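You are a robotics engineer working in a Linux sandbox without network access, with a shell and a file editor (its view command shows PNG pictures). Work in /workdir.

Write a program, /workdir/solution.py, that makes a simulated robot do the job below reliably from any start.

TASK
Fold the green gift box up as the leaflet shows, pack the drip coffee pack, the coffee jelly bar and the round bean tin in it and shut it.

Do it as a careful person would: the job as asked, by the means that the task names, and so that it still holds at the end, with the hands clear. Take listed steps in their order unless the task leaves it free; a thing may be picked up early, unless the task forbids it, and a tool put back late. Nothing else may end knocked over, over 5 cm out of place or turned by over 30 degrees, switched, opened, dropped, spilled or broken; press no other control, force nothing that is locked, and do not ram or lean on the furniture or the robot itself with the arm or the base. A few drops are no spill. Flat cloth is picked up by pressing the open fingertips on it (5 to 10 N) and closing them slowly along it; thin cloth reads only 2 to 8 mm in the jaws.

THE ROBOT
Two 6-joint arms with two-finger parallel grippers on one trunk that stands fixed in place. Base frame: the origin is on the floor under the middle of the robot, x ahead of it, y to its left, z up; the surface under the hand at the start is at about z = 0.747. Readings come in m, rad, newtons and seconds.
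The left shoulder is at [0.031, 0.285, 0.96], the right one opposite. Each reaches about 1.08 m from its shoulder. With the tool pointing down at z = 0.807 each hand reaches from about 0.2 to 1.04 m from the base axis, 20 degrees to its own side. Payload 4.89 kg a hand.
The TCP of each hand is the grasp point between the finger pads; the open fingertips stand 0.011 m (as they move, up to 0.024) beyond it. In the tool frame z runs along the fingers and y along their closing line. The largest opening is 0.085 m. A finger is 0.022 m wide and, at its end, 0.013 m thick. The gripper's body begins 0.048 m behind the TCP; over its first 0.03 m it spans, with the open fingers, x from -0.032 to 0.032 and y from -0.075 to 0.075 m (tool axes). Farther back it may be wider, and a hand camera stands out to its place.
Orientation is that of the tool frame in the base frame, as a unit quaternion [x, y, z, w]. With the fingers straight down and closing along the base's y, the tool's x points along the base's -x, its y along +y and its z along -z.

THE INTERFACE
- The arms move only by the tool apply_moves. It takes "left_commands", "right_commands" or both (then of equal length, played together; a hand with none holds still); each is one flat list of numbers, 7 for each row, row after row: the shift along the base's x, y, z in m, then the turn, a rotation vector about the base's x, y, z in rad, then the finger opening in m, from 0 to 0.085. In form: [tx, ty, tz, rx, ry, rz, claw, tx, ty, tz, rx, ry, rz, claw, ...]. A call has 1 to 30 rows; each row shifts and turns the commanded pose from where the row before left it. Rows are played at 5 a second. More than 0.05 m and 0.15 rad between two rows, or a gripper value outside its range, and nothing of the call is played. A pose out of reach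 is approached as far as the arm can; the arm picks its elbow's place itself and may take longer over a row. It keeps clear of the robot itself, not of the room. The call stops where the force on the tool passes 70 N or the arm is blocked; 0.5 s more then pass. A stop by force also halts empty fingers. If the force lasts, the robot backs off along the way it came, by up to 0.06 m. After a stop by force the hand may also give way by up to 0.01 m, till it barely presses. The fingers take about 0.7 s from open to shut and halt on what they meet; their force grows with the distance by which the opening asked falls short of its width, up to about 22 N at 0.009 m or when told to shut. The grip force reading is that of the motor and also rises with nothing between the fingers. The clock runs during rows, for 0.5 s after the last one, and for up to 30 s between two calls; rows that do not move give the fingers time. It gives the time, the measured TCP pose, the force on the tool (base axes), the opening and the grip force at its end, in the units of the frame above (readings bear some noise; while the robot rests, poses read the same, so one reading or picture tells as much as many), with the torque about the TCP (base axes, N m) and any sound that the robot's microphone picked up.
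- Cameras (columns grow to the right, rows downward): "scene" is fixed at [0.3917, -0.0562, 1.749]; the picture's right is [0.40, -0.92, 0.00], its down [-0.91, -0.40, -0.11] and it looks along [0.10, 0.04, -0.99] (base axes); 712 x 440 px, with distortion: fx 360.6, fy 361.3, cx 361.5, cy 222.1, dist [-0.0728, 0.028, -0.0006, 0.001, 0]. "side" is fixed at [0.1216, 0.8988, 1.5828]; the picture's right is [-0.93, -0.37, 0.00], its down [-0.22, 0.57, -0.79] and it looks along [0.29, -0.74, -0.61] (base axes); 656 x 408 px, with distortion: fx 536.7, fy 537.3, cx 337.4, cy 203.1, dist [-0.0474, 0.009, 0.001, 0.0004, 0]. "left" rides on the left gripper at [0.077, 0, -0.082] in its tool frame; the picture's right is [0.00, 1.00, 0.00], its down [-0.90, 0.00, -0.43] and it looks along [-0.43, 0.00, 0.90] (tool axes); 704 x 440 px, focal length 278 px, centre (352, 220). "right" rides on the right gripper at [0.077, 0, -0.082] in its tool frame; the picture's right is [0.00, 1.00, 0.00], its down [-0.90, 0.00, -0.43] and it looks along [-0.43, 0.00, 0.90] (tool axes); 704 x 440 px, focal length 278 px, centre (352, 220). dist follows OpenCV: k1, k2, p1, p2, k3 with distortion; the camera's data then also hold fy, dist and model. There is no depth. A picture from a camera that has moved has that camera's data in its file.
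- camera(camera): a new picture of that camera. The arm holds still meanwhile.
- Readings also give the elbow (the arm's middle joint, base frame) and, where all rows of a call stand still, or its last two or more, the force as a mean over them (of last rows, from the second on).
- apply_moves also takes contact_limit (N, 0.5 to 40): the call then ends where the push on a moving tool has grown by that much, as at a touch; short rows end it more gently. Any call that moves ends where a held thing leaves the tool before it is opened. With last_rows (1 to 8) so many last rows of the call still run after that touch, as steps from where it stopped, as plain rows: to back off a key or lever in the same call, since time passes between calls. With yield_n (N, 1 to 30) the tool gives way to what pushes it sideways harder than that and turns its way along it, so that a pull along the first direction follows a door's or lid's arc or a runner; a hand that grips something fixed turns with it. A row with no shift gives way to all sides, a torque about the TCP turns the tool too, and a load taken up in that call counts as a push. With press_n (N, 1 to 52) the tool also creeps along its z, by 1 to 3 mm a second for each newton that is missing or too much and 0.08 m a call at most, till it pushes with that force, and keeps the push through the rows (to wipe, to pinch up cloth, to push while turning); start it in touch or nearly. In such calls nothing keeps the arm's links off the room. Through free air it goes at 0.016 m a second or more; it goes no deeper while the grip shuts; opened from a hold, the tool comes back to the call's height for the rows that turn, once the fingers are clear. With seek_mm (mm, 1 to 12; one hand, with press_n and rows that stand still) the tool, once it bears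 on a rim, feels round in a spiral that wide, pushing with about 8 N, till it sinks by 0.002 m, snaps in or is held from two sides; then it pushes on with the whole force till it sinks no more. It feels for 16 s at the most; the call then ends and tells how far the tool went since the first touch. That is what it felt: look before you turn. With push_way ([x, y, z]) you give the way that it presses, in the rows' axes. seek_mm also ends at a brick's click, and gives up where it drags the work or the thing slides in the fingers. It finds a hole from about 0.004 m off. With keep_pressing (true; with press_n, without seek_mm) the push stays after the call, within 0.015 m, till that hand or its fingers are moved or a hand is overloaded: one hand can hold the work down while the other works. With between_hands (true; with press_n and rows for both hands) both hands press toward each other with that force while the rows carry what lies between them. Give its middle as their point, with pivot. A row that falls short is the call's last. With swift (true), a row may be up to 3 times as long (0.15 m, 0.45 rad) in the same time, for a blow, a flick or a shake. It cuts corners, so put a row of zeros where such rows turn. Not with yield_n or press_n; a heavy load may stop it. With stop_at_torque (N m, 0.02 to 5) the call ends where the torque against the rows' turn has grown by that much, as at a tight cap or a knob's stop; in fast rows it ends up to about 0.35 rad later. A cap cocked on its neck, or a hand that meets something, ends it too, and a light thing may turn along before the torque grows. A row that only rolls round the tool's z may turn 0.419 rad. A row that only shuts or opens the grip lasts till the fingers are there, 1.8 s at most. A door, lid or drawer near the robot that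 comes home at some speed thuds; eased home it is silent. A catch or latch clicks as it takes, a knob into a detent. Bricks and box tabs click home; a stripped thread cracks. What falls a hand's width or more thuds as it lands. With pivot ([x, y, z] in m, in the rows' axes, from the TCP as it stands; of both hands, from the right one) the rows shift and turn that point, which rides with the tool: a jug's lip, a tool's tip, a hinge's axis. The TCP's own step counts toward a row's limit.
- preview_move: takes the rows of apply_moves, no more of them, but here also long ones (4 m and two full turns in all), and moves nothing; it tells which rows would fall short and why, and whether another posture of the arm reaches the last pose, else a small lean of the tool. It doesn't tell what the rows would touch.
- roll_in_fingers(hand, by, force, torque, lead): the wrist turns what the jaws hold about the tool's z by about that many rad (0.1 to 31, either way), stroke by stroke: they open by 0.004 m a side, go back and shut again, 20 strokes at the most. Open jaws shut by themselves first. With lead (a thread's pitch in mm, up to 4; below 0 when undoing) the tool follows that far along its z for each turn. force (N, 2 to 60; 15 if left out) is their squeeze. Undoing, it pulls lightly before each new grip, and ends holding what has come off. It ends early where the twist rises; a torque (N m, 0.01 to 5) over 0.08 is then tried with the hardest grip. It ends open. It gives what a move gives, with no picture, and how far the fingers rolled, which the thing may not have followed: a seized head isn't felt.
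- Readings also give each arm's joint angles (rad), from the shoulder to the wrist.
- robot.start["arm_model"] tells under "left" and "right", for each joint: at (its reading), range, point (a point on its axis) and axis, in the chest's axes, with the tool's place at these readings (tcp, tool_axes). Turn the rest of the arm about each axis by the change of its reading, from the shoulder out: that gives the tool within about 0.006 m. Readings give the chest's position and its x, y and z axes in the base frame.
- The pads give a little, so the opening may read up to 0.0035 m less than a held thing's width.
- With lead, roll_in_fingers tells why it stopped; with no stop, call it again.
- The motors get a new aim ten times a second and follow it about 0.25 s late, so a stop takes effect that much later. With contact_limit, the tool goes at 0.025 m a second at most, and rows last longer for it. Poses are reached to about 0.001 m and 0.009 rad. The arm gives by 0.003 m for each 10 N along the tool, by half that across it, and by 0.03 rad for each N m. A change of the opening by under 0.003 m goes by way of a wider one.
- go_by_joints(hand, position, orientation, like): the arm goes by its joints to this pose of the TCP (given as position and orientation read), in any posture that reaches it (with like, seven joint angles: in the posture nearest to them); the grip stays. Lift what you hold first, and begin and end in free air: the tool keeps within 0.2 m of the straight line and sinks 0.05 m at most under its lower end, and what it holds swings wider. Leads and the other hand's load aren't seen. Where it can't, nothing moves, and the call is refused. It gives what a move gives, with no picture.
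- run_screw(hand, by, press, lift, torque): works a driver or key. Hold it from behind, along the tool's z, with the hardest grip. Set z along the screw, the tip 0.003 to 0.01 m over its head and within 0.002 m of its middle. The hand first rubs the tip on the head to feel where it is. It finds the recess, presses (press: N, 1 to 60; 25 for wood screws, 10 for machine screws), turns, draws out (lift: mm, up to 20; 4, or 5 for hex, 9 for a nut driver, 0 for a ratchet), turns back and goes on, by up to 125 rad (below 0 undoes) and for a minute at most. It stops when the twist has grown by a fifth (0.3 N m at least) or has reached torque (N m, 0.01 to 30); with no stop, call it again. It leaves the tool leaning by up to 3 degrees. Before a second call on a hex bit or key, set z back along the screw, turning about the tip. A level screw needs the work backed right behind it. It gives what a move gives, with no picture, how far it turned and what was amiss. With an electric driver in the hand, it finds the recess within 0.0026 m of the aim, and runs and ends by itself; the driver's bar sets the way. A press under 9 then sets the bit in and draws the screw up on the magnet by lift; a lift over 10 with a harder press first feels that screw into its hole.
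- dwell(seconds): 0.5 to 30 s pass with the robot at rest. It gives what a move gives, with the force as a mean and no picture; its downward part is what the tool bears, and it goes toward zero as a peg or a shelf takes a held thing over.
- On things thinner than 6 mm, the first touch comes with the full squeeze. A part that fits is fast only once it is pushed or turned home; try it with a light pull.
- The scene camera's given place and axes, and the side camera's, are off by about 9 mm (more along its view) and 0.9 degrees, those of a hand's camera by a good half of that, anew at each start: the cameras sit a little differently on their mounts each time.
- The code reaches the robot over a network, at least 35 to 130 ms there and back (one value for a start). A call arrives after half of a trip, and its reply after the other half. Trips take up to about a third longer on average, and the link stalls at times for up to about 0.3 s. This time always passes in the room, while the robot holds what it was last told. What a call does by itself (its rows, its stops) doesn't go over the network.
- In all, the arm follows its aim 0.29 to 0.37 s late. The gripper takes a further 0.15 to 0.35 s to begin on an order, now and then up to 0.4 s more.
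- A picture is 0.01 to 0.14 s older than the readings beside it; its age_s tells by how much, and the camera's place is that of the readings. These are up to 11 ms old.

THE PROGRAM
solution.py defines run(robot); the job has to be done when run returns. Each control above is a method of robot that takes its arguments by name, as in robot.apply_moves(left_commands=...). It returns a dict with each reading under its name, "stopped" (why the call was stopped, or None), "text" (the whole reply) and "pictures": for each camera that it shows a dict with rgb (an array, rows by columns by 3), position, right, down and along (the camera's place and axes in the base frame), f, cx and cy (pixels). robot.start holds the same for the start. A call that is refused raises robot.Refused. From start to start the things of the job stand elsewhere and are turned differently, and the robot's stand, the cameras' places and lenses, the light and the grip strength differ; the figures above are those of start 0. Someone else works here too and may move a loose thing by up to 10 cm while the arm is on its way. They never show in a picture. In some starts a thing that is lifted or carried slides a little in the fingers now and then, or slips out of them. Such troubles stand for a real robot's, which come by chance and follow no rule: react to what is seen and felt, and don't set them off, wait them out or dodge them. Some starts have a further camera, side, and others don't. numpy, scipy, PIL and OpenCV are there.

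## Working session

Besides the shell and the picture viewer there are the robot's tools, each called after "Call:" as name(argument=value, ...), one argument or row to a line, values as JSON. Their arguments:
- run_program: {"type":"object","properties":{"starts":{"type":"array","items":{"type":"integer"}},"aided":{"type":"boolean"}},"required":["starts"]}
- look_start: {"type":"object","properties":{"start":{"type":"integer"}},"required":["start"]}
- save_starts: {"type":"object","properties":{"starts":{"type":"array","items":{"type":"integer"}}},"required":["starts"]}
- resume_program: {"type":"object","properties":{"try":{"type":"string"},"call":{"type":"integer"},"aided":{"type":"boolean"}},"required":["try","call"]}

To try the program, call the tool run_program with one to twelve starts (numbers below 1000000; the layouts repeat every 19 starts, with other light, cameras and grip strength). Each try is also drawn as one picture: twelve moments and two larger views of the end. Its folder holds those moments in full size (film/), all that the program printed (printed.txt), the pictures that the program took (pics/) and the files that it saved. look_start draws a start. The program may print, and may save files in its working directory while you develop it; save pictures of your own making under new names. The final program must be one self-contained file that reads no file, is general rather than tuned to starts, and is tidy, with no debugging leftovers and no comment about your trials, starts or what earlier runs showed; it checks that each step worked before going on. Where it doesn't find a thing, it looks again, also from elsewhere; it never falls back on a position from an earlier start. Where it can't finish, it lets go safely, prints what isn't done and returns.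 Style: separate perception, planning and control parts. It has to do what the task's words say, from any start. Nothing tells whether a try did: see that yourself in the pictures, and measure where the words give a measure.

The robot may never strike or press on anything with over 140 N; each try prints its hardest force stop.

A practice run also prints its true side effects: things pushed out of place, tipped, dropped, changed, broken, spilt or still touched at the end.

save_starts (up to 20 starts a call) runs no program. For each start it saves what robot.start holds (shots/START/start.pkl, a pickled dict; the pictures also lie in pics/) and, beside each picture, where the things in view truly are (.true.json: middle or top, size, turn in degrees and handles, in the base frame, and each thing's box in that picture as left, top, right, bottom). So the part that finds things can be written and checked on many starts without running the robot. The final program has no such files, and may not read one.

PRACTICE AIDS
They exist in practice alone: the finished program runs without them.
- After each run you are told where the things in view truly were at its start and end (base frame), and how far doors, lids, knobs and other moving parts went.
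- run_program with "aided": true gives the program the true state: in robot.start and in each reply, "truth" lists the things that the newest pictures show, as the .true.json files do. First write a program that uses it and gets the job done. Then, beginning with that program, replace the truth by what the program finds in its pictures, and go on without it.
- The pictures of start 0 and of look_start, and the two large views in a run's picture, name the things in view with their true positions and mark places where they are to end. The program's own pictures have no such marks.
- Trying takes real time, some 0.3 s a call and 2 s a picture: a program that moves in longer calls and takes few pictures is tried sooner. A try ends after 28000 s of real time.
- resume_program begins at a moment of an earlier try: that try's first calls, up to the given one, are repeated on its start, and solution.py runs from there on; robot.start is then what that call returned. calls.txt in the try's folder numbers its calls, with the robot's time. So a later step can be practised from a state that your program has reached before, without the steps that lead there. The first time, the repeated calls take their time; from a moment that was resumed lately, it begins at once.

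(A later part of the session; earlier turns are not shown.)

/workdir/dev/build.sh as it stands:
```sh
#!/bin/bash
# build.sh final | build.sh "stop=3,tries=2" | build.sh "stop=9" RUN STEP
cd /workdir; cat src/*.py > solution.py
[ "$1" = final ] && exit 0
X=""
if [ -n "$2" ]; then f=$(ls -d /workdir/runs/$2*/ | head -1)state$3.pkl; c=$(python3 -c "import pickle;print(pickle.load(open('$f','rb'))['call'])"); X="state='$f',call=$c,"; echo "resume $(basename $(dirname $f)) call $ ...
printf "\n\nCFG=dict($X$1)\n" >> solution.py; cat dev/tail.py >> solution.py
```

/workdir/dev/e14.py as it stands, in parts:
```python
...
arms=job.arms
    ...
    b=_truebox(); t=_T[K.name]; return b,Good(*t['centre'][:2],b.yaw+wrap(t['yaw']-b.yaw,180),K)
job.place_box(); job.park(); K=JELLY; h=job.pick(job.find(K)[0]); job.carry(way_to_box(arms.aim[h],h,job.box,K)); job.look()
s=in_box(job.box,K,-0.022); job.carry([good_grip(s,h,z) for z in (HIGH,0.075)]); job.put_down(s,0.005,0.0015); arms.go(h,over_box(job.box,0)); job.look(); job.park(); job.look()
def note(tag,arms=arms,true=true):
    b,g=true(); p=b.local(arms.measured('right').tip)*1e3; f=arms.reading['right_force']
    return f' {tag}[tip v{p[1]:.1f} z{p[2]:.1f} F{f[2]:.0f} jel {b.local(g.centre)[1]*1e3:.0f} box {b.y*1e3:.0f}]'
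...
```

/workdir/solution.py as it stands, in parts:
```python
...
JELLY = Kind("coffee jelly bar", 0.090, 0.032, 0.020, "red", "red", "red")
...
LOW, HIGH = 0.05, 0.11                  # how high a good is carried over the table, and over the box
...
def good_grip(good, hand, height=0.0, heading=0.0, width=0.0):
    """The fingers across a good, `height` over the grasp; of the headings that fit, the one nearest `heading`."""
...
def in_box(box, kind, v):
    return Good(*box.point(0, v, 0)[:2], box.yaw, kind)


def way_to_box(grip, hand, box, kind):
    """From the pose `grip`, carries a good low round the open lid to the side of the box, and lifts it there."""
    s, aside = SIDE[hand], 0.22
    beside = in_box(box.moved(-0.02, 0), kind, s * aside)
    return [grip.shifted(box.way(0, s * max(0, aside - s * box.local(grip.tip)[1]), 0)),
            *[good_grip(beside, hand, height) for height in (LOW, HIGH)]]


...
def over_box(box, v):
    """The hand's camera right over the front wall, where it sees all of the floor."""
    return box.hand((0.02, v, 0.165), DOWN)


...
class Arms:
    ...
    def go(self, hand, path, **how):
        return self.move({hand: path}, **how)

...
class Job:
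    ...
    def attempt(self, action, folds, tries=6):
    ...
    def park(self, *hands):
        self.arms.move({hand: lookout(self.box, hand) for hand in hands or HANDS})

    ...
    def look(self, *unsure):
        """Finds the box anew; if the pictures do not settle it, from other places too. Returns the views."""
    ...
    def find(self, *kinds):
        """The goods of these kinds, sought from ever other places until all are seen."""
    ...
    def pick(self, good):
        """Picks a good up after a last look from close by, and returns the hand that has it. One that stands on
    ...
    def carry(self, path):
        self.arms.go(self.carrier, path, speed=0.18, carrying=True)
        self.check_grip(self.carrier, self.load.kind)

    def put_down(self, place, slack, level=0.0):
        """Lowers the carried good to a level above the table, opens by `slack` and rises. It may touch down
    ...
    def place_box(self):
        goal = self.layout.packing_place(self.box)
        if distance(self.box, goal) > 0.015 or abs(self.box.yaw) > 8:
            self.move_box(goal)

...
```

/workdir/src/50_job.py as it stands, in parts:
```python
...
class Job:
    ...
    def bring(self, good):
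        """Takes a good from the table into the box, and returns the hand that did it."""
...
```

```bash
cd /workdir; cat src/30_plan.py | sed -n 1,420p
```

```text
# ======================================================================================
# Planning: where things go, and the poses of the hands for each fold
# ======================================================================================

WIDE = 0.085
ARM_ROOT = vec(0.06, 0.42, 0.96)        # the left arm's first axis at shoulder height
ARM_REACH, WRIST = 0.90, 0.266          # from there to the wrist, and from the wrist to the fingertips
FINGERS = np.array([(x, side * y, -z) for x in (-0.011, 0.011) for side in (-1, 1)
                    for y, z in ((0.0065, 0), (0.013, 0.008), (0.013, 0.04))])
UPRIGHT = 89.0                          # the back wall while the lid is worked
AJAR = 34.0                             # the lid while the tuck flap is folded: the wings are just inside the walls
FOLDED = 65.0                           # a flap that is folded further than this cannot be outside its wall


def leaning(hand, out=0.0, back=0.0, roll=0.0):
    """Fingers down, with the hand leaning to its own side and to -u. A roll of 90 has the camera outside."""
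    return turn(V, -back) * turn(U, -SIDE[hand] * out) * turn(Z, -SIDE[hand] * roll) * DOWN


def standoff(rot, normal):
    """How far the shut fingertips stay from a panel's middle plane when they touch it on the side `normal`."""
    return float((rot.apply(FINGERS) @ -normal).max()) + HALF_CARD


def within_reach(hand, pose):
    """The pose, leaning toward the shoulder about its fingertips as far as the arm's length asks."""
    root = ARM_ROOT * vec(1, SIDE[hand], 1)
    for lean in range(0, 31, 2):
        trial = pose.turned(turn(np.cross(Z, root - pose.tip), lean), pose.tip)
        if np.linalg.norm(trial.tip - trial.rot.apply(Z) * WRIST - root) < ARM_REACH:
            break
    return trial


def lookout(place, hand, aside=0.24, ahead=0.0, height=0.27, heading=0.0):
    """A hand clear of the work, with its camera on it."""
    frame = Placed(place.x, place.y)
    return within_reach(hand, frame.hand((ahead, SIDE[hand] * aside, height), turn(Z, heading) * DOWN, WIDE))


# ---- Room on the table

class Layout:
    """The free table top, and where the box and the goods should go on it."""

    def __init__(self, table, blank):
        self.table = table
        band = table[:, np.abs(GRID_Y[0] - blank.y) < 0.25].mean(axis=1)
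        self.near = float(GRID_X[np.argmax(band > 0.5), 0])
        self.backdrop = (cv2.dilate(table.astype(np.uint8), disc(0.02)) > 0) | (GRID_X < self.near + 0.05)
        self.blocked = cv2.dilate((~table & (GRID_X > self.near + 0.06)).astype(np.uint8), disc(0.03)) > 0

    def room_for(self, box, wishes):
        """The box, shifted to lie on the free table and near the wished-for places (place, weight)."""
        half = int(0.3 / CELL)
        shape = stencil(box, half)
        trouble = np.pad(self.blocked + 0.1 * (GRID_X < self.near - 0.03), half).astype(np.float32)
        cost = cv2.matchTemplate(trouble, shape, cv2.TM_CCORR) * CELL ** 2 * 10
        for place, weight in wishes:
            cost += weight * ((GRID_X - place.x) ** 2 + (GRID_Y - place.y) ** 2)
        cell = np.unravel_index(np.argmin(cost), cost.shape)
        return replace(box, x=float(GRID_X[cell]), y=float(GRID_Y[cell]))

    def folding_place(self, box):
        """Square to the robot, near the table's edge, where both hands reach round the open blank."""
        wish = Placed(float(np.clip(0.56, self.near + 0.07, self.near + 0.11)), 0.07)
        return self.room_for(replace(box, yaw=0.0), [(wish, 1.0)])

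    def packing_place(self, box):
        """Between the hands, and far enough from the robot's body for them to lean toward it."""
        return replace(box, x=max(box.x, 0.6), y=float(np.clip(box.y, 0.03, 0.11)), yaw=0.0)

    def route(self, box, goal):
        """The places through which the blank slides and turns to a goal."""
        span, stops = wrap(goal.yaw - box.yaw), [box]
        count = int(abs(span) / 12) + 1
        for step in range(count):
            stop = replace(box, yaw=box.yaw + span * step / count)
            stops.append(self.room_for(stop, [(goal, 1.0), (stops[-1], 0.5 if step else 2.0)]))
        return stops + [replace(goal, yaw=box.yaw + span)]

    def keep_clear(self, blank):
        """The cells that the blank and the fingers will pass over."""
        goal = self.folding_place(blank)
        zone = np.any([footprint(stop, 0.03) for stop in self.route(blank, goal)], axis=0)
        return zone | ((np.abs(GRID_X - goal.x) < 0.11) & (np.abs(GRID_Y - goal.y) < 0.285))

    def parking_place(self, good, others, zone):
        """The nearest free place for a good outside the zone, with its length along x."""
        taken = np.any([cv2.dilate(zone.astype(np.uint8), disc(0.06)) > 0,
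                        cv2.dilate(self.blocked.astype(np.uint8), disc(0.05)) > 0,
                        *[footprint(other, 0.075) for other in others]], axis=0)
        free = ~taken & (GRID_X > max(self.near + 0.07, 0.38)) & (np.hypot(GRID_X, GRID_Y) < 0.97)
        cost = np.where(free, np.hypot(GRID_X - good.x, GRID_Y - good.y), np.inf)
        cell = np.unravel_index(np.argmin(cost), cost.shape)
        return replace(good, x=float(GRID_X[cell]), y=float(GRID_Y[cell]), yaw=0.0) if free.any() else None


# ---- The front and the back wall

LIFT_V = 0.035                          # beside the notch in the front wall's edge


def floor_hold(box, hand, v):
    """A fingertip on the floor, in line with the other hand's push on the front wall and leaning away from it."""
    away = unit(box.way(0.6, 0, 0) + SIDE[hand] * V)
    rot = turn(np.cross(Z, away), 32) * DOWN
    return Pose(box.point(0.032, v, HALF_CARD + standoff(rot, Z)), rot)


def edge_finger(box, v, u, z, back=0.0):
    """The shut fingers in front of the front wall, with their leading edge at (u, z)."""
    rot = turn(V, -back) * DOWN
    return box.hand(vec(u, v, z) + rot.apply(0.011 * U), rot)


def edge_ramp(box, v, top):
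    """Pushes against the flat wall's edge and rises with it. The finger gains on the edge's arc all the way, so
    the blank slides a little under the holding hand and the push that carries the edge up never slackens."""
    length = FRONT_U - FLOOR_U
    gains = {-0.004: 0.0045, 0.004: 0.007, 0.012: 0.008, 0.02: 0.009, 0.031: 0.0105, 0.042: 0.011}
    return [edge_finger(box, v, gain - FLOOR_U - np.sqrt(length ** 2 - z ** 2), z)
            for z, gain in gains.items() if z <= top]


def wall_push(box, v):
    """From under the lifted edge until the front wall is past upright."""
    arc = ((0.075, 4, 0), (0.064, 4, 0), (0.057, 12, 3), (0.057, 25, 7), (0.057, 38, 11), (0.055, 52, 15),
           (0.048, 68, 15), (0.045, 85, 15), (0.045, 100, 15))
    return [edge_finger(box, v, -FLOOR_U - radius * cos(angle), radius * sin(angle), back)
            for radius, angle, back in arc]


def front_grip(box, hand, wall, floor=0.0, width=0.0, height=0.03, out=30, roll=-90):
    """The fingers astride the front wall, which is folded by `wall` on a floor tipped up by `floor`."""
    radius = 2 * FLOOR_U + 0.002 * min(1, floor / 30)
    crease = vec(FLOOR_U - radius * cos(floor), SIDE[hand] * 0.035, radius * sin(floor) + HALF_CARD)
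    tilt = floor + wall - 90
    return box.hand(crease + turn(V, tilt).apply(Z) * height, leaning(hand, out, -tilt, roll), width)


def carried(pose, start, stop):
    """The pose of a hand that holds a thing, once the thing has gone from one place to another."""
    return pose.turned(turn(Z, stop.yaw - start.yaw), start.centre).shifted(stop.centre - start.centre)


def lid_hold(box, hand):
    rot = leaning(hand, 45, -12, -90)
    return box.hand((0.215, SIDE[hand] * 0.055, 0.0095), rot)


def floor_flip(box, hand):
    """Carries the floor over the back crease. The hand stays nearly upright, the front wall giving way."""
    return [front_grip(box, hand, 90 - floor + np.clip(floor - 100, 0, 20), floor)
            for floor in (0, 10, 20, 30, 45, 60, 75, 90, 105, 120, 130, 136)]


# ---- The ears and the side walls

def ear_sweep(box, hand, wall):
    """A finger that sweeps one wall's ear from flat to well past its fold. The back ear is met with the hand
    rolled, to stay clear of the lid's wing."""
    s, end = SIDE[hand], 1 if wall == "back" else -1
    if wall == "front":
        stages = [(angle, 15, 0, 0, 0.024) for angle in (-25, 0, 22, 45, 67, 90, 112, 135)]
    else:
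        stages = [(-15, 43, 0, 90, 0.04), (0, 40, 0, 90, 0.034), (22, 40, 5, 75, 0.026), (45, 38, 12, 50, 0.022),
                  (67, 32, 20, 25, 0.022), (90, 25, 25, 5, 0.022), (112, 18, 25, 0, 0.022), (135, 15, 25, 0, 0.022)]
    fold = box.value(wall)
    upward, inward = vec(end * cos(fold), 0, sin(fold)), vec(-end * sin(fold), 0, cos(fold))
    poses = []
    for angle, out, back, roll, height in stages:
        rot = leaning(hand, out, back, roll)
        along, behind = s * V * cos(angle) + inward * sin(angle), s * V * sin(angle) - inward * cos(angle)
        point = vec(end * FLOOR_U, s * EAR_V, HALF_CARD) + upward * height + along * 0.036
        poses.append(box.hand(point + behind * standoff(rot, behind), rot))
    return poses


def strip_finger(box, hand, radius, angle, out=45):
    """A finger under a side strip, on an arc about its crease."""
    rot = leaning(hand, out, 0, -90)
    touch = vec(0, SIDE[hand] * (FLOOR_V + radius * cos(angle)), radius * sin(angle))
    return box.hand(touch - rot.apply(0.011 * U), rot)


def ear_press(box, hand, u, z):
    """The open fingers over the top edges of the two ears of one side."""
    return box.hand((u, SIDE[hand] * 0.093, z), leaning(hand, 12, 0, 90), 0.068)


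def roll_finger(box, hand, v, z, width=0.042):
    """The open hand that rolls a side strip over the ears, by the place of its inner finger."""
    return box.hand((-0.006, SIDE[hand] * v, z), leaning(hand, 0, 8), width, finger=-SIDE[hand] * V)


def rim_press(box, hand, z):
    return box.hand((0, SIDE[hand] * 0.088, z), leaning(hand, 15, 12))


# ---- The goods

# Each good's v where it is set down, which leaves the hand room between the walls, and where it is to end.
SLOTS = {DRIP: (0.011, 0.051), JELLY: (-0.022, -0.059), TIN: (-0.009, -0.009)}
END_U = 0.004                           # they end nearer the back wall, since the tuck flap comes down the front one
LOW, HIGH = 0.05, 0.11                  # how high a good is carried over the table, and over the box
BETWEEN = 0.014                         # the tin is let go at this level, with the fingers just over its neighbours


def good_grip(good, hand, height=0.0, heading=0.0, width=0.0):
    """The fingers across a good, `height` over the grasp; of the headings that fit, the one nearest `heading`."""
    kind = good.kind
    yaw = heading if kind.is_round else heading + wrap(good.yaw - heading, 180)
    depth = 0.01 if kind.is_round else 0.015
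    pose = Placed(good.x, good.y, yaw).hand((0, 0, kind.height - depth + height), DOWN, kind.width)
    return within_reach(hand, pose).opened(width)


def tipping(good, hand, heading, box, table):
    """The shut fingertips' way against the top of a tall good on the table, toward the side with more room."""
    def room(way):
        flat = good.moved(0, way * 0.04)
        return table[around(flat, 0.05)].all(), distance(flat, box)

    way = max((1, -1), key=room)
    return [good_grip(good.moved(0, way * v), hand, height, heading)
            for v, height in ((-0.035, 0.04), (-0.035, 0.007), (0.008, 0.007), (0.008, 0.04))]


def in_box(box, kind, v):
    return Good(*box.point(0, v, 0)[:2], box.yaw, kind)


def way_to_box(grip, hand, box, kind):
    """From the pose `grip`, carries a good low round the open lid to the side of the box, and lifts it there."""
    s, aside = SIDE[hand], 0.22
    beside = in_box(box.moved(-0.02, 0), kind, s * aside)
    return [grip.shifted(box.way(0, s * max(0, aside - s * box.local(grip.tip)[1]), 0)),
            *[good_grip(beside, hand, height) for height in (LOW, HIGH)]]


def has_room(good, box, radius=0.08):
    """Whether the open hand can come down on a good without meeting what stands up of the box."""
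    return not (around(good, radius) & footprint(box, 0, taller_than=0.02)).any()


def away_from(good, box):
    """The box, slid sideways until the hand has room to spare round the good."""
    step = -0.01 * np.sign(box.local(good.centre)[1] or 1)
    while not has_room(good, box, 0.095):
        box = box.moved(0, step)
    return box


def is_in_box(good, box):
    u, v, _ = box.local(good.centre)
    return abs(u) < FLOOR_U and abs(v) < FLOOR_V


def slots_from(first, box):
    """The goods' slots, mirrored if the first good has fallen into the other end of the box."""
    s = -1 if box.local(first.centre)[1] < -0.002 else 1
    return {kind: (s * start, s * end) for kind, (start, end) in SLOTS.items()}


def is_in_place(good, box, end):
    """Whether a good in the box is square and far enough toward its end to leave room for the tin."""
    short = np.sign(end) * (end - box.local(good.centre)[1])
    return good.kind == TIN or (short < 0.004 and abs(wrap(good.yaw - box.yaw, 180)) < 6)


def is_under_tuck(good, box):
    """Whether a good is so near the front wall that the tuck flap could come down on it."""
    return box.local(good.faces()[0])[:, 0].min() < 0.007 - FLOOR_U


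def is_under_wing(good, box):
    """Whether a good is so near a side wall that a wing could come down on it."""
    return np.abs(box.local(good.faces()[0])[:, 1]).max() > WING_V - 0.002


def way_off_walls(good, box):
    inward = -np.sign(box.local(good.centre)[1])
    return box.way(0.012 * is_under_tuck(good, box), 0.01 * inward * is_under_wing(good, box), 0)


def over_box(box, v):
    """The hand's camera right over the front wall, where it sees all of the floor."""
    return box.hand((0.02, v, 0.165), DOWN)


def good_push(box, good, end):
    """The flat back of a fingertip against a good's side, where a push to its place begins and ends, and a short
    step back from the good. The finger keeps a little in front of the good's middle, or toward the end that lags.
    Its way slants toward the back wall, as far as friction can carry the good along."""
    kind, way, (u, v, _) = good.kind, np.sign(end), box.local(good.centre)
    askew = np.clip(way * wrap(good.yaw - box.yaw, 180), -30, 30)
    u, drift = u - 0.005 - np.clip(askew / 1000, -0.007, 0.007), max(0, min(END_U - u, 0.3 * way * (end - v)))
    square, turned = (way * ((kind.width / 2 + 0.024 * abs(sin(angle))) / cos(angle) + 0.0113) for angle in (0, askew))
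    first, last = (box.hand((*spot, kind.height - 0.007), DOWN)
                   for spot in ((u - drift / 2, v - turned), (u + drift / 2, end - square)))
    return first, last, box.way(0, -way * 0.004, 0)


def good_top(box, good):
    """A fingertip on top of a good. Near a side wall the hand leans inward, which gives its knuckles room."""
    u, v, _ = box.local(good.centre)
    room, reach = np.interp(good.kind.height, [0.022, 0.052], [0.05, 0.07]), 0.014
    v = np.clip(v, -room - reach, room + reach)
    lean = 20 * (v - np.clip(v, -room, room)) / reach
    return box.hand((u, v, good.kind.height + 2 * HALF_CARD), turn(U, lean) * DOWN)


def toppling(box, good, end):
    """The shift of a tall good's top that tips it toward its end, or else to where there is room."""
    way = np.sign(end)
    if way * box.local(good.centre)[1] + good.kind.width / 2 + good.kind.height > FLOOR_V - 0.008:
        way = -way
    return box.way(0, way * 0.03, 0)


def rim_hold(box, hand):
    """A fingertip on top of a side wall, leaning away from the other hand's work in the box."""
    return box.hand((0, SIDE[hand] * 0.088, 0.068), leaning(hand, 35, 12))


# ---- The lid

def lid_angle(box):
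    """How many degrees past upright the lid is."""
    return box.value("back") + box.value("lid") - 90


def with_lid(box, shut, **folds):
    """The box with its lid `shut` degrees past upright."""
    return box.changed({"back": UPRIGHT, "lid": shut + 90 - UPRIGHT, **folds})


def wing_fork(box, hand, wing, width, away=0.0, aside=0.0):
    """The fingers astride a wing from the lid's far end; `away` draws the hand back and `aside` outward."""
    s = SIDE[hand]
    rot, shift = box.changed({f"{hand} wing": wing}).frames()[f"{hand} wing"]
    fingers = facing(vec(-cos(5), -s * sin(5), 0), s * V)
    middle = rot @ vec(0.199 + away, s * 0.1155, 0) + shift
    return box.hand(middle + s * aside * V, Rotation.from_matrix(rot) * fingers, width)


def way_to_wing(box, hand, wing):
    """From beside the box to just beyond a wing's far end, with the fingers open."""
    return [box.hand((0, SIDE[hand] * 0.22, 0.25), DOWN, 0.04),
            *[wing_fork(box, hand, wing, 0.04, 0.05, aside) for aside in (0.06, 0)]]


def lid_clamp(box, hand, away):
    """From the side, one finger on the lid and one under its folded wing; `away` draws the hand back."""
    s = SIDE[hand]
    rot, shift = box.frames()["lid"]
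    fingers = Rotation.from_matrix(rot) * facing(vec(-1, -s, 0), vec(-1, s, 0))
    middle = rot @ vec(LID_U + 0.061, s * 0.065, WING_DEPTH / 2 - HALF_CARD) + shift
    return box.hand(middle - fingers.apply(away * Z), fingers, WING_DEPTH).opened(WIDE)


def tuck_finger(box, hand, tuck, radius=0.04, back=20, gap=0.0):
    """The front finger of the open hand on the outside of the tuck flap."""
    rot = leaning(hand, 10, back, 90)
    flap, shift = box.changed({"tuck": tuck}).frames()["tuck"]
    outside, closing = -flap[:, 2], rot.apply(V)
    corner = min(0, -np.sign(closing @ U) * 0.0065 * closing @ outside) - 0.011 * abs(rot.apply(U) @ outside)
    point = flap @ vec(TUCK_U + radius, SIDE[hand] * 0.01, 0) + shift + outside * (HALF_CARD + gap - corner)
    return box.hand(point, rot, 0.05, finger=-U)


def lid_corner(box, hand, tuck):
    """One fingertip on the lid and one on the tuck flap: the opening sets the flap's angle."""
    frames = box.changed({"tuck": tuck}).frames()
    on_tuck, on_lid = (frames[name][0] @ vec(TUCK_U + u, 0, -HALF_CARD) + frames[name][1]
                       for name, u in (("tuck", 0.036), ("lid", -0.036)))
    fingers = np.cross(V, on_lid - on_tuck)
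    return box.hand((on_tuck + on_lid) / 2, facing(fingers, SIDE[hand] * V), float(np.linalg.norm(on_lid - on_tuck)))


def lid_press(box, hand, back):
    """The open hand with its rear fingertip on the lid, and the other one in front of the tuck flap."""
    rot, shift = box.frames()["lid"]
    return box.hand(rot @ vec(TUCK_U - 0.036, 0, -HALF_CARD) + shift, leaning(hand, 0, back, 90), 0.0445, finger=U)


def lid_edge(box):
    """The shut fingertips just behind the front edge of a level lid."""
    rot, shift = with_lid(box, 90).frames()["lid"]
    return box.hand(rot @ vec(TUCK_U - 0.015, 0, -HALF_CARD) + shift, DOWN)


def wall_stop(box, hand, gap):
    """The left fingertips behind the top of the upright back wall, or the right ones before the front wall."""
    end = SIDE[hand]
    rot = leaning(hand, 30, -end * 15, 90)
    return box.hand((end * (FLOOR_U + standoff(rot, end * U) + gap), 0, 0.052), rot)


def lid_closing(box, hand):
    """The hand's way from the lid's present angle until it is shut."""
    stops = [(lid_corner, *stop) for stop in ((40, 107), (46, 116), (52, 121), (58, 119), (64, 113), (68, 106))]
    stops += [(lid_press, *stop) for stop in ((72, 18), (78, 5), (84, -3), (89, -3))]
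    return [pose(with_lid(box, shut), hand, angle) for pose, shut, angle in stops if shut > min(lid_angle(box) - 6, 80)]
```

```bash
cd /workdir; cat src/00_head.py src/40_control.py; cat dev/tail.py; cat src/60_run.py
```

```text
"""Fold the green gift box as its leaflet shows, pack the three coffee goods in it and shut it.

The file has six parts: geometry, models of the things, perception, planning, control and the job.
Lengths are in m and angles in degrees. The box's own frame lies on the table under the middle of
its floor: u points to the lid, v to the left and z up.
"""
import re
from contextlib import suppress
from dataclasses import dataclass, field, replace
from functools import partial

import cv2
import numpy as np
from scipy.spatial.transform import Rotation

# ======================================================================================
# Geometry
# ======================================================================================

TABLE = 0.747
TIP = 0.024                     # the shut fingertips stand this far beyond the TCP
U, V, Z = np.eye(3)
HANDS = ("left", "right")
SIDE = {"left": 1, "right": -1}
OTHER = {"left": "right", "right": "left"}


def vec(*parts):
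    return np.array(parts, float)


def unit(way):
    return np.asarray(way, float) / np.linalg.norm(way)


def sin(angle):
    return np.sin(np.radians(angle))


def cos(angle):
    return np.cos(np.radians(angle))


def wrap(angle, period=360):
    return (angle + period / 2) % period - period / 2


def turn(axis, angle):
    return Rotation.from_rotvec(unit(axis) * np.radians(angle))


def facing(fingers, camera):
    """The tool's orientation with its fingers along one way and its camera toward another."""
    z = unit(fingers)
    x = unit(camera - z * np.dot(camera, z))
    return Rotation.from_matrix(np.column_stack([x, np.cross(z, x), z]))


DOWN = facing(-Z, -U)


def finger_length(width):
    """How far the fingertips stand beyond the TCP at this opening."""
    return float(np.interp(width, [0.02, 0.04, 0.06, 0.085], [TIP, 0.0225, 0.019, 0.011]))


@dataclass(frozen=True)
class Pose:
    """A hand: the place of its fingertips if they were shut, its orientation and its opening."""
    tip: np.ndarray
    rot: Rotation
    width: float = 0.0

    @property
    def tcp(self):
        return self.tip - self.rot.apply(TIP * Z)

    @property
    def heading(self):
        """The turn about the vertical, counted from the pose DOWN."""
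        *_, z, w = (self.rot * DOWN.inv()).as_quat()
        return wrap(2 * np.degrees(np.arctan2(z, w)))

    def shifted(self, shift):
        return replace(self, tip=self.tip + shift)

    def opened(self, width):
        return replace(self, width=width)

    def turned(self, rotation, centre):
        return Pose(centre + rotation.apply(self.tip - centre), rotation * self.rot, self.width)

    def toward(self, goal, share):
        swing = Rotation.from_rotvec((goal.rot * self.rot.inv()).as_rotvec() * share)
        return Pose(self.tip + (goal.tip - self.tip) * share, swing * self.rot, goal.width)


# ======================================================================================
# Control
# ======================================================================================

ROW_TIME, MOST_ROWS = 0.2, 30


class Mishap(Exception):
    """A move, a grip or a look did not go as planned; the step may be tried again."""


class Arms:
    """Moves the hands through poses, and keeps track of what they were last told and what they felt."""

    def __init__(self, robot):
        self.robot, self.reading, self.clicks = robot, robot.start, 0
        self.aim = {hand: self.measured(hand).opened(min(WIDE, self.width(hand))) for hand in HANDS}

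    def measured(self, hand):
        rot = Rotation.from_quat(self.reading[f"{hand}_orientation"])
        return Pose(np.array(self.reading[f"{hand}_position"]) + rot.apply(TIP * Z), rot, self.width(hand))

    def width(self, hand):
        return max(0.0, float(self.reading[f"{hand}_width"]))

    def call(self, control, **arguments):
        try:
            self.reading = getattr(self.robot, control)(**arguments)
        except self.robot.Refused as refusal:
            raise Mishap(f"{control} was refused: {refusal}") from refusal
        self.clicks += sum(line.count("click") for line in self.reading["text"].splitlines() if "heard" in line)

    def rows(self, paths, speed, spin):
        """The paths cut into rows of poses, in step with each other and led by the present aims."""
        rows = [{hand: self.aim[hand] for hand in paths}]
        for goals in zip(*paths.values()):
            starts, goals = rows[-1], dict(zip(paths, goals))
            time = max(max(np.linalg.norm(goals[hand].tip - starts[hand].tip) / speed,
                           np.degrees((goals[hand].rot * starts[hand].rot.inv()).magnitude()) / spin) for hand in paths)
            count = max(1, int(np.ceil(time / ROW_TIME - 1e-6)))
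            rows += [{hand: starts[hand].toward(goals[hand], (i + 1) / count) for hand in paths} for i in range(count)]
        return rows

    def play(self, rows, options):
        commands = {f"{hand}_commands": [float(number) for last, row in zip(rows, rows[1:]) for number in (
            *(row[hand].tcp - last[hand].tcp), *(row[hand].rot * last[hand].rot.inv()).as_rotvec(), row[hand].width)]
            for hand in rows[0]}
        self.call("apply_moves", **commands, **options)
        stopped, fell_short = self.reading["stopped"], "out of reach" in self.reading["text"]
        for hand, pose in rows[-1].items():
            on_course = not (stopped or fell_short or "press_n" in options)
            self.aim[hand] = pose if on_course else self.measured(hand).opened(pose.width)
        if fell_short and any(np.linalg.norm(pose.tcp - self.aim[hand].tcp) > 0.004 for hand, pose in rows[-1].items()):
            raise Mishap("a pose was out of reach")
        return stopped

    def move(self, paths, speed=0.22, spin=40, rest=0, carrying=False, **options):
        """Moves the hands, each to a pose or through a list of poses. Returns whether a touch ended the move."""
        paths = {hand: path if isinstance(path, list) else [path] for hand, path in paths.items()}
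        rows = self.rows({hand: path + path[-1:] * rest for hand, path in paths.items()}, speed, spin)
        while len(rows) > 1:
            stopped = self.play(rows[:MOST_ROWS + 1], options)
            if not stopped:
                rows = rows[MOST_ROWS:]
            elif "as much as was asked" in stopped:
                return True
            elif "left the tool" in stopped and not carrying:
                # Card that slides out from between the fingers ends the call too: go on with the rest.
                played = int(re.search(r"row (\d+)", stopped).group(1))
                rest_of_rows = rows[min(played + 1, len(rows) - 1):]
                rows = self.rows({hand: [row[hand] for row in rest_of_rows] for hand in paths}, speed, spin)
            else:
                raise Mishap(stopped.split(";")[0])
        return False

    def go(self, hand, path, **how):
        return self.move({hand: path}, **how)

    def shift(self, hand, shift, **how):
        return self.go(hand, self.aim[hand].shifted(shift), **how)

    def grip(self, hand, width, **how):
        self.go(hand, self.aim[hand].opened(width), rest=3, **how)

    def wait(self, seconds):
        self.call("dwell", seconds=seconds)

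    def press(self, hand, force, keep=False, rest=6):
        """Presses straight down from where the hand is."""
        self.go(hand, self.aim[hand], rest=rest, press_n=force, push_way=[0, 0, -1], keep_pressing=keep)

    def at_level(self, hand, height):
        """The hand's present aim, taken straight up or down to a height in the base frame."""
        return self.aim[hand].shifted((height - self.aim[hand].tip[2]) * Z)

    def hold_down(self, hand, pose, force):
        """Sets a fingertip down from just above a pose and keeps it pressing."""
        self.go(hand, pose.shifted(0.012 * Z))
        self.go(hand, pose.shifted(0.002 * Z), speed=0.05)
        self.press(hand, force, keep=True)

    def lift_off(self, hand, shift=0.03 * Z):
        """Ends a press. The push lingers in the robot's own aim, so that is set anew in free air."""
        self.shift(hand, shift)
        pose = self.measured(hand).opened(self.aim[hand].width)
        self.call("go_by_joints", hand=hand, position=pose.tcp.tolist(), orientation=pose.rot.as_quat().tolist(),
                  like=list(self.reading[f"{hand}_joint angles"]))
        self.aim[hand] = pose


# ---------------------------------------------------------------- development tail
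import builtins as _b, sys as _sys, pickle as _pk, os as _os, traceback as _tb, time as _time, json as _json
_log=open('log.txt','a')
def print(*a): _b.print('!!',*a,file=_log,flush=True)
def _w(*a): _b.print(*a,file=_log,flush=True)
_T={}; _N=[CFG.get('call',0)]; _last=['']
def _short(n):
    n=n.replace('green gift box','').strip()
    return {'':'floor','front wall':'front','back wall':'back','tuck flap':'tuck'}.get(n,n.replace('lid wing','wing').replace('outer wall','outer').replace('wall top','bridge').replace('inner wall','inner'))
def _ab(n): return ''.join(w[0] for w in n.split()) if ' ' in n else 'lid' if n=='lid' else n[:2]
def _note(r):
    for t in r.get('truth') or []: _T[_short(t['name'])]=t
def _truebox():
    if 'floor' not in _T: return None
    f=_T['floor']; yaw=f['yaw']+90
    for a,b in(('left outer','right outer'),):
        if a in _T and b in _T:
            d=np.array(_T[a]['pivot'])-_T[b]['pivot']; y=np.degrees(np.arctan2(-d[0],d[1]))
            if abs(wrap(y-yaw))<0.7: yaw=y
    return Box(f['centre'][0],f['centre'][1],wrap(yaw),{n:t['now'] for n,t in _T.items() if n in PANELS and 'now' in t})
def _where():
    f=_sys._getframe(2); out=[]
    while f:
        if isinstance(f.f_locals.get('self'),Job) and f.f_code.co_name not in('attempt','<lambda>'): out.append(f'{f.f_code.co_name}:{f.f_lineno}')
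        f=f.f_back
    return '<'.join(out[:2])
_prev={}
class _Spy:
    def __init__(s,robot): s.r=robot; s.start=robot.start; s.Refused=robot.Refused; _note(robot.start)
    def __getattr__(s,name):
        def f(**k):
            _N[0]+=1; r=getattr(s.r,name)(**k); _note(r)
            if name=='camera':
                p=r['pictures'][k['camera']]; p['_n']=_N[0]; return r
            hs=[h for h in HANDS if h+'_commands' in k or k.get('hand')==h]
            line=f"  {_N[0]} {r['t']:.0f}s {_where()} "+' '.join(f"{h[0].upper()}{np.round(r[h+'_force']).astype(int).tolist()}w{r[h+'_width']*1e3:.1f}".replace(' ','') for h in hs)
            b=_truebox()
            if b is not None:
                now={'x':round(b.x*1e3),'y':round(b.y*1e3),'yaw':round(b.yaw),'tilt':_T['floor'].get('tilt',0),**{_ab(n):round(a) for n,a in b.folds.items()}}
                for kd in GOODS:
                    if kd.name in _T: t=_T[kd.name]; now[kd.name.split()[-2][:3]]=(*[round(x*1e3) for x in t['centre'][:2]],round(t['centre'][2]*1e3-747),round(t['yaw']),t.get('tilt',0))
                ch={n:a for n,a in now.items() if n not in _prev or np.abs(np.subtract(a,_prev[n])).max()>=2}; _prev.update(ch)
                line+=' '+' '.join(f'{n}={a}'.replace(' ','') for n,a in ch.items())
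            _w(line)
            for l in r['text'].split('\n'):
                if l.split(':')[0].split('_')[0] not in('t','left','right','chest position','chest axes','stops so far') and 'joints allow' not in l and 'as much as was asked' not in l and l!=_last[0]:
                    _w('   >>',l[:260])
                    if 'hardest' in l: _last[0]=l
            return r
        return f
_fit=fit_box
def fit_box(views,box,unsure,far=False):
    t0=_time.time(); out=_fit(views,box,unsure,far); b=out[0]; t=_truebox()
    line=f"LOOK {_N[0]} {_where()} {'FAR ' if far else ''}ag{out[1]:.2f} d{out[2]*1e3:.1f} "
    if t is not None:
        e=t.local(b.centre)*1e3; line+=f"e({e[0]:.1f},{e[1]:.1f},{wrap(b.yaw-t.yaw):.1f}) "+' '.join(f"{_ab(n)}={b.value(n):.0f}/{a:.0f}" for n,a in t.folds.items() if n in unsure or abs(b.value(n)-a)>6)
    else: line+=f"({b.x*1e3:.0f},{b.y*1e3:.0f},{b.yaw:.1f}) "+' '.join(f"{_ab(n)}={b.value(n):.0f}" for n in unsure)
    _w(line)
    with open('looks.jsonl','a') as f: f.write(_json.dumps(dict(call=_N[0],where=_where(),pics=[(v._n,v.name,v.mount.tolist()) for v in views],prior=vars(box),unsure=unsure,far=far,got=vars(b),true=t and vars(t)),default=float)+'\n')
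    return out
_vi=View.__init__
def _vinit(s,name,picture,mount): _vi(s,name,picture,mount); s._n=picture.get('_n',0)
View.__init__=_vinit
_fg=find_good
def find_good(views,kind,region,*a):
    g=_fg(views,kind,region,*a); t=_T.get(kind.name)
    line=f"GOOD {_N[0]} {kind.name.split()[-2]} "
    if g is None: line+='none'
    else: line+=f"({g.x*1e3:.0f},{g.y*1e3:.0f},{g.yaw:.0f}){' SIDE' if g.kind.height>g.kind.width else ''} q{fit_good(views,g)[1]:.2f}"+(f" e({(g.x-t['centre'][0])*1e3:.1f},{(g.y-t['centre'][1])*1e3:.1f},{0 if kind.is_round else wrap(g.yaw-t['yaw'],180):.0f})" if t else '')
    _w(line); return g
_cal=Eyes.calibrate
def _calibrate(s,views):
    b=_cal(s,views); t=_truebox()
    _w('CAL',b and (round(b.x,4),round(b.y,4),round(b.yaw,2)),b and t and (np.round(t.local(b.centre)*1e3,1)[:2].tolist(),round(wrap(b.yaw-t.yaw),2)),[(v._n,v.name[0]) for v in views]); return b
Eyes.calibrate=_calibrate
if CFG.get('split'):
    _mv=Arms.move
    def _move(s,paths,**k):
        global MOST_ROWS
        low=min(p.tip[2] for h,path in paths.items() for p in (path if isinstance(path,list) else [path])+[s.aim[h]])
        MOST_ROWS=CFG['split'] if low<TABLE+0.2 and not({'press_n','contact_limit'}&set(k)) else 30
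        return _mv(s,paths,**k)
    Arms.move=_move
def run(robot):
    job=Job(_Spy(robot)); first=0; t0=_time.time()
    if 'state' in CFG:
        st=_pk.load(open(CFG['state'],'rb')); first=st['step']; job.eyes.mounts=st['mounts']; job.holder=st['holder']; _T.update(st['truth'])
        job.box=Box(**st['box']); job.layout=Layout(st['table'],Placed(0,st['y0'])); job.arms.aim={h:Pose(t,Rotation.from_quat(q),w) for h,(t,q,w) in st['aim'].items()}; y0=st['y0']
    if 'exp' in CFG:
        try: exec(open('/workdir/dev/'+CFG['exp']+'.py').read(),{**globals(),'job':job,'arms':job.arms})
        except Exception: _w('!! CRASH',_tb.format_exc())
        return
    steps=job.steps()
    for i,(what,action,folds) in list(enumerate(steps))[first:CFG.get('stop',99)]:
        _w(f'== {i} {what} call {_N[0]} real {_time.time()-t0:.0f}s')
        if i:
            if i==1: y0=job.box.y
            _pk.dump(dict(step=i,call=_N[0],mounts=job.eyes.mounts,holder=job.holder,truth=_T,box=vars(job.box),table=job.layout.table,y0=y0,aim={h:(p.tip,p.rot.as_quat(),p.width) for h,p in job.arms.aim.items()}),open(f'state{i}.pkl','wb'))
        try: job.attempt(action,folds,CFG.get('tries',4))
        except Mishap as m:
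            _w('!! FAILED',what,m); _b.print('FAILED',what)
            with suppress(Mishap): job.withdraw()
            return
        except Exception: _w('!! CRASH',_tb.format_exc()); _b.print('CRASH',what); return
    _w(f'== end call {_N[0]} real {_time.time()-t0:.0f}s'); _b.print('END')
if 'drop' in CFG:
    # drop={'coffee':v,'jelly':v,'bean':v} or a seed: lets go of each good once, when it passes |v| on the last leg
    _pl=Arms.play; _dropped=set(); _run0=run
    def _play(s,rows,options):
        f=_sys._getframe(2); job=f.f_back.f_locals.get('self') if f.f_code.co_name=='go' else None
        if isinstance(job,Job) and job.carrier and f.f_back.f_code.co_name=='carry' and job.box.value('left inner')>70:
            h=job.carrier; k=job.load.kind; n=k.name.split()[-2]; vs=[job.box.local(r[h].tip)[1]*SIDE[h] for r in rows]
            D=CFG['drop']
            at=D.get(n) if isinstance(D,dict) else np.random.default_rng(int(abs(job.load.x)*1e5)+D).uniform(0.04,0.17)
            if at is not None and n not in _dropped and vs[0]>0.19 and vs[-1]<0.05:
                _dropped.add(n); i=next(i for i,v in enumerate(vs) if v<at); _w('DROP',n,round(at,3),'row',i,round(vs[i],3))
                sh=job.box.way(0,SIDE[h]*(at-vs[i]),0)
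                rows=[{h:(r[h].shifted(sh) if 0<j<len(rows)-1 else r[h]).opened(k.width+0.012 if j>=i else 0.0)} if j else r for j,r in enumerate(rows)]
                rows=[rows[0],{h:rows[0][h].toward(rows[1][h],0.5).opened(0.0)}]+rows[1:-1]+[{h:rows[-2][h].toward(rows[-1][h],0.5)},rows[-1]]
                _pl(s,rows,options); s.grip(h,0.0); job.eyes.views('scene',OTHER[h]); return None
        return _pl(s,rows,options)
    Arms.play=_play
_chk=check
def check(c,t):
    if 'lid from' in t: _w('ABOVE',round(_sys._getframe(1).f_locals['above']*1e3,1),{_ab(n):a for n,a in (_truebox().folds if _truebox() else {}).items() if n in LID_PARTS})
    _chk(c,t)
def run(robot):
    job = Job(robot)
    steps = job.steps()
    for done, (what, action, folds) in enumerate(steps):
        try:
            job.attempt(action, folds)
        except Mishap as mishap:
            with suppress(Mishap):
                job.withdraw()
            print(f"Could not {what}: {mishap}.")
            print("Not done: " + "; ".join(what for what, _, _ in steps[done:]) + ".")
            return
    print("The box is folded, packed and shut.")
```

```bash
cd /workdir; tail -c 600 solution.py | head -0; grep -n "^CFG=" solution.py; python3 - <<'E'
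s=open('dev/e14.py').read()
old=s[s.index("job.place_box(); job.park()"):s.index("def note(")]
new='''K=JELLY
def setup(job=job,arms=arms,K=K):
    job.place_box(); job.park(); h=job.pick(job.find(K)[0]); job.carry(way_to_box(arms.aim[h],h,job.box,K)); job.look()
    s=in_box(job.box,K,-0.022); job.carry([good_grip(s,h,z) for z in (HIGH,0.075)]); job.put_down(s,0.005,0.0015); arms.go(h,over_box(job.box,0)); job.look(); job.park(); job.look()
job.attempt(setup,())
'''
open('dev/e14.py','w').write(s.replace(old,new))
E
cat runs/096_start333/log.txt | tail -30
```

```text
1840:CFG=dict(state='/workdir/runs/086_start333/state11.pkl',call=319,exp='e14',trials=[(3,.064,20,.01),(6,.064,20,.01),(10,.064,20,.01),(3,.070,28,.01),(6,.070,28,.01),(10,.070,28,.01),(6,.058,8,.01),(6,.064,20,.01),(15,.070,28,.01)])
  320 500s park:1223 L[-1,0,1]w85.2 R[0,1,0]w84.7 x=654 y=58 yaw=3 tilt=0 lw=0 rw=-1 tu=0 rb=89 lb=88 ro=90 lo=90 ri=91 lbe=90 li=91 rfe=90 fr=89 rbe=90 lfe=90 ba=85 lid=0 cof=(814,295,11,180,0) jel=(721,419,10,180,0) bea=(620,-370,11,-73,0)
GOOD 323 jelly (723,418,2) q0.90 e(2.0,-0.9,2)
  324 503s pick:1350 L[-1,1,0]w85.2 
GOOD 325 jelly (723,420,0) q0.93 e(2.0,0.5,0)
  326 504s pick:1350 L[0,0,0]w85.2 
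GOOD 327 jelly (723,419,-0) q0.92 e(1.8,0.3,-0)
  328 506s pick:1366 L[0,0,0]w52.4 
  329 507s pick:1367 L[0,0,0]w52.4 
  330 509s pick:1369 L[1,0,0]w31.9 
  331 510s carry:1379<pick:1372 L[0,0,0]w31.9 jel=(721,421,60,180,0)
  332 513s carry:1379 L[0,0,-1]w31.9 jel=(626,279,120,-178,0)
LOOK 335 look:1241 ag0.92 d0.2 e(1.8,0.7,-0.3) lbe=83/90
  336 516s carry:1379 L[0,-1,0]w0.1 jel=(634,201,10,-178,0)
   >> heard: thud
   >> stopped in row 8 (left hand): the held thing left the tool; the commanded pose is now the measured one
!! CRASH Traceback (most recent call last):
  File "solution.py", line 1930, in run
    try: exec(open('/workdir/dev/'+CFG['exp']+'.py').read(),{**globals(),'job':job,'arms':job.arms})
         ~~~~^^^^^^^^^^^^^^^^^^^^^^^^^^^^^^^^^^^^^^^^^^^^^^^^^^^^^^^^^^^^^^^^^^^^^^^^^^^^^^^^^^^^^^^
  File "<string>", line 6, in <module>
  File "solution.py", line 1379, in carry
    self.arms.go(self.carrier, path, speed=0.18, carrying=True)
    ~~~~~~~~~~~~^^^^^^^^^^^^^^^^^^^^^^^^^^^^^^^^^^^^^^^^^^^^^^^
  File "solution.py", line 1125, in go
    return self.move({hand: path}, **how)
           ~~~~~~~~~^^^^^^^^^^^^^^^^^^^^^
  File "solution.py", line 1121, in move
    raise Mishap(stopped.split(";")[0])
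<run_path>.Mishap: stopped in row 8 (left hand): the held thing left the tool
```

```bash
cd /workdir; python3 - <<'E'
s=open('dev/e14.py').read()
old=s[s.index("def setup("):s.index("job.attempt(setup")]
new='''def setup(job=job,arms=arms,K=K):
    job.place_box(); job.park(); h=job.bring(job.find(K)[0]); arms.go(h,over_box(job.box,0)); job.look(); job.park(); job.look(); job.place_box(); job.park(); job.look()
'''
open('dev/e14.py','w').write(s.replace(old,new))
E
dev/build.sh "exp='e14',trials=[(3,.064,20,.01),(6,.064,20,.01),(10,.064,20,.01),(3,.070,28,.01),(6,.070,28,.01),(10,.070,28,.01),(6,.058,8,.01),(6,.064,20,.01),(15,.070,28,.01)]" 086_start333 11
```

```text
resume 086_start333 call 319
```

Call:
resume_program(
  try="086_start333",
  call=319,
  aided=true,
)

```text
start 333: the program ran to its end; ended at 742 s after 159 calls; force stops 0; side effects: none; picture: runs/097_start333/film.png
truly, at the start (base frame, m): green gift box middle [0.677, -0.052, 0.748], turned -98.0 degrees; drip coffee pack middle [0.665, 0.262, 0.758], turned 97.0 degrees; green gift box inside top [0.681, -0.052, 0.749], turned -98.0 degrees; coffee jelly bar middle [0.722, 0.346, 0.757], turned -180.0 degrees; round bean tin middle [0.62, -0.37, 0.758], turned -73.0 degrees; green gift box right front ear middle [0.575, -0.151, 0.748], turned to -0.0 degrees (shut 90.0, open 0.0); green gift box right outer wall middle [0.659, -0.173, 0.748], turned to -0.0 degrees (shut 90.0, open 0.0); green gift box right wall top middle [0.654, -0.207, 0.748], turned to 0.0 degrees (shut 90.0, open 0.0); green gift box front wall middle [0.59, -0.039, 0.748], turned to 0.0 degrees (shut 90.0, open 0.0); green gift box right inner wall middle [0.649, -0.241, 0.748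], turned to 0.0 degrees (shut 90.0, open 0.0); green gift box right back ear middle [0.746, -0.176, 0.748], turned to 0.0 degrees (shut 90.0, open 0.0); green gift box left inner wall middle [0.705, 0.137, 0.748], turned to 0.0 degrees (shut 90.0, open 0.0); green gift box left front ear middle [0.608, 0.073, 0.748], turned to -0.0 degrees (shut 90.0, open 0.0); green gift box left wall top middle [0.7, 0.104, 0.748], turned to 0.0 degrees (shut 90.0, open 0.0); green gift box back wall middle [0.764, -0.065, 0.748], turned to -0.0 degrees (shut 90.0, open 0.0); green gift box left outer wall middle [0.695, 0.07, 0.748], turned to -0.0 degrees (shut 90.0, open 0.0)
truly, at the end (base frame, m): green gift box middle [0.654, 0.047, 0.748], turned -86.0 degrees; drip coffee pack middle [0.814, 0.295, 0.758], turned 180.0 degrees; green gift box inside top [0.658, 0.048, 0.749], turned -86.0 degrees; coffee jelly bar middle [0.661, -0.013, 0.759], turned -174.0 degrees; round bean tin middle [0.62, -0.37, 0.758], turned -73.0 degrees; green gift box right lid wing middle [0.726, -0.055, 0.868], turned to -0.8 degrees (shut 90.0, open 0.0); green gift box left lid wing middle [0.712, 0.158, 0.868], turned to 0.3 degrees (shut 90.0, open 0.0); green gift box tuck flap middle [0.726, 0.052, 0.95], turned to 0.2 degrees (shut 90.0, open 0.0); green gift box right wall top middle [0.659, -0.041, 0.812], turned to 88.8 degrees (shut 90.0, open 0.0); green gift box left wall top middle [0.648, 0.136, 0.812], turned to 88.6 degrees (shut 90.0, open 0.0); green gift box right outer wall middle [0.66, -0.044, 0.78], turned to 89.6 degrees (shut 90.0, open 0.0); green gift box right inner wall middle [0.659, -0.039, 0.781], turned to 90.6 degrees (shut 90.0, open 0.0); green gift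 box right front ear middle [0.628, -0.043, 0.779], turned to 89.5 degrees (shut 90.0, open 0.0); green gift box right back ear middle [0.693, -0.039, 0.78], turned to 89.5 degrees (shut 90.0, open 0.0); green gift box lid middle [0.719, 0.051, 0.867], turned to -0.4 degrees (shut 90.0, open 0.0); green gift box left outer wall middle [0.648, 0.138, 0.78], turned to 89.6 degrees (shut 90.0, open 0.0)
truly, parts that move: green gift box right front ear turns from 90 (shut) to 0 (open) degrees: -0 at the start, -0 to 89.5 on the way, 89.5 at the end; green gift box right outer wall turns from 90 (shut) to 0 (open) degrees: -0 at the start, -0 to 89.6 on the way, 89.6 at the end; green gift box right wall top turns from 90 (shut) to 0 (open) degrees: 0 at the start, 0 to 88.9 on the way, 88.8 at the end; green gift box front wall turns from 90 (shut) to 0 (open) degrees: 0 at the start, 0 to 89.2 on the way, 89.1 at the end; green gift box right inner wall turns from 90 (shut) to 0 (open) degrees: 0 at the start, 0 to 90.7 on the way, 90.6 at the end; green gift box right back ear turns from 90 (shut) to 0 (open) degrees: 0 at the start, 0 to 89.5 on the way, 89.5 at the end; green gift box left inner wall turns from 90 (shut) to 0 (open) degrees: 0 at the start, 0 to 91.1 on the way, 90.8 at the end; green gift box left front ear turns from 90 (shut) to 0 (open) degrees: -0 at the start, -0 to 90 on the way, 89.5 at the end
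```

```bash
cd /workdir; grep -E "TRIAL|!!" runs/097_start333/log.txt
```

```text
TRIAL 3 0.064 20  above[tip v-58.5 z42.7 F-0 jel -68 box 56] down[tip v-59.5 z24.7 F0 jel -68 box 56] pressed[tip v-56.8 z22.7 F2 jel -68 box 54] dragged[tip v-47.4 z19.8 F3 jel -67 box 54]
TRIAL 6 0.064 20  above[tip v-66.8 z42.7 F1 jel -68 box 52] down[tip v-65.5 z29.8 F0 jel -68 box 52] pressed[tip v-65.1 z28.0 F5 jel -68 box 52] dragged[tip v-56.0 z22.0 F8 jel -68 box 52]
TRIAL 10 0.064 20  above[tip v-64.3 z40.4 F-0 jel -68 box 52] down[tip v-62.8 z24.4 F0 jel -68 box 52] pressed[tip v-62.9 z24.3 F8 jel -68 box 52] dragged[tip v-51.5 z22.6 F11 jel -64 box 52]
TRIAL 3 0.07 28  above[tip v-71.9 z39.4 F0 jel -68 box 52] down[tip v-71.5 z27.2 F1 jel -68 box 52] pressed[tip v-72.0 z27.1 F4 jel -68 box 52] dragged[tip v-62.2 z25.5 F4 jel -68 box 52]
TRIAL 6 0.07 28  above[tip v-73.8 z44.0 F-0 jel -68 box 52] down[tip v-71.6 z26.8 F2 jel -68 box 52] pressed[tip v-71.3 z25.7 F5 jel -68 box 52] dragged[tip v-63.3 z25.2 F6 jel -60 box 52]
TRIAL 10 0.07 28  above[tip v-65.6 z42.7 F0 jel -68 box 49] down[tip v-66.3 z25.5 F-0 jel -68 box 49] pressed[tip v-66.0 z25.6 F9 jel -68 box 49] dragged[tip v-55.6 z25.8 F11 jel -62 box 49]
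TRIAL 6 0.058 8  above[tip v-57.5 z45.4 F-1 jel -68 box 48] down[tip v-57.4 z33.1 F1 jel -68 box 48] pressed[tip v-56.9 z30.4 F6 jel -68 box 48] dragged[tip v-47.4 z20.9 F1 jel -68 box 48]
TRIAL 6 0.064 20  above[tip v-65.3 z44.8 F-0 jel -68 box 47] down[tip v-65.2 z29.0 F0 jel -68 box 47] pressed[tip v-64.8 z26.1 F4 jel -68 box 47] dragged[tip v-55.6 z24.3 F6 jel -63 box 47]
TRIAL 15 0.07 28  above[tip v-70.5 z40.8 F-1 jel -68 box 47] down[tip v-70.2 z26.3 F-1 jel -68 box 47] pressed[tip v-70.0 z25.2 F15 jel -68 box 47] dragged[tip v-61.8 z25.6 F15 jel -60 box 47]
!! END
```

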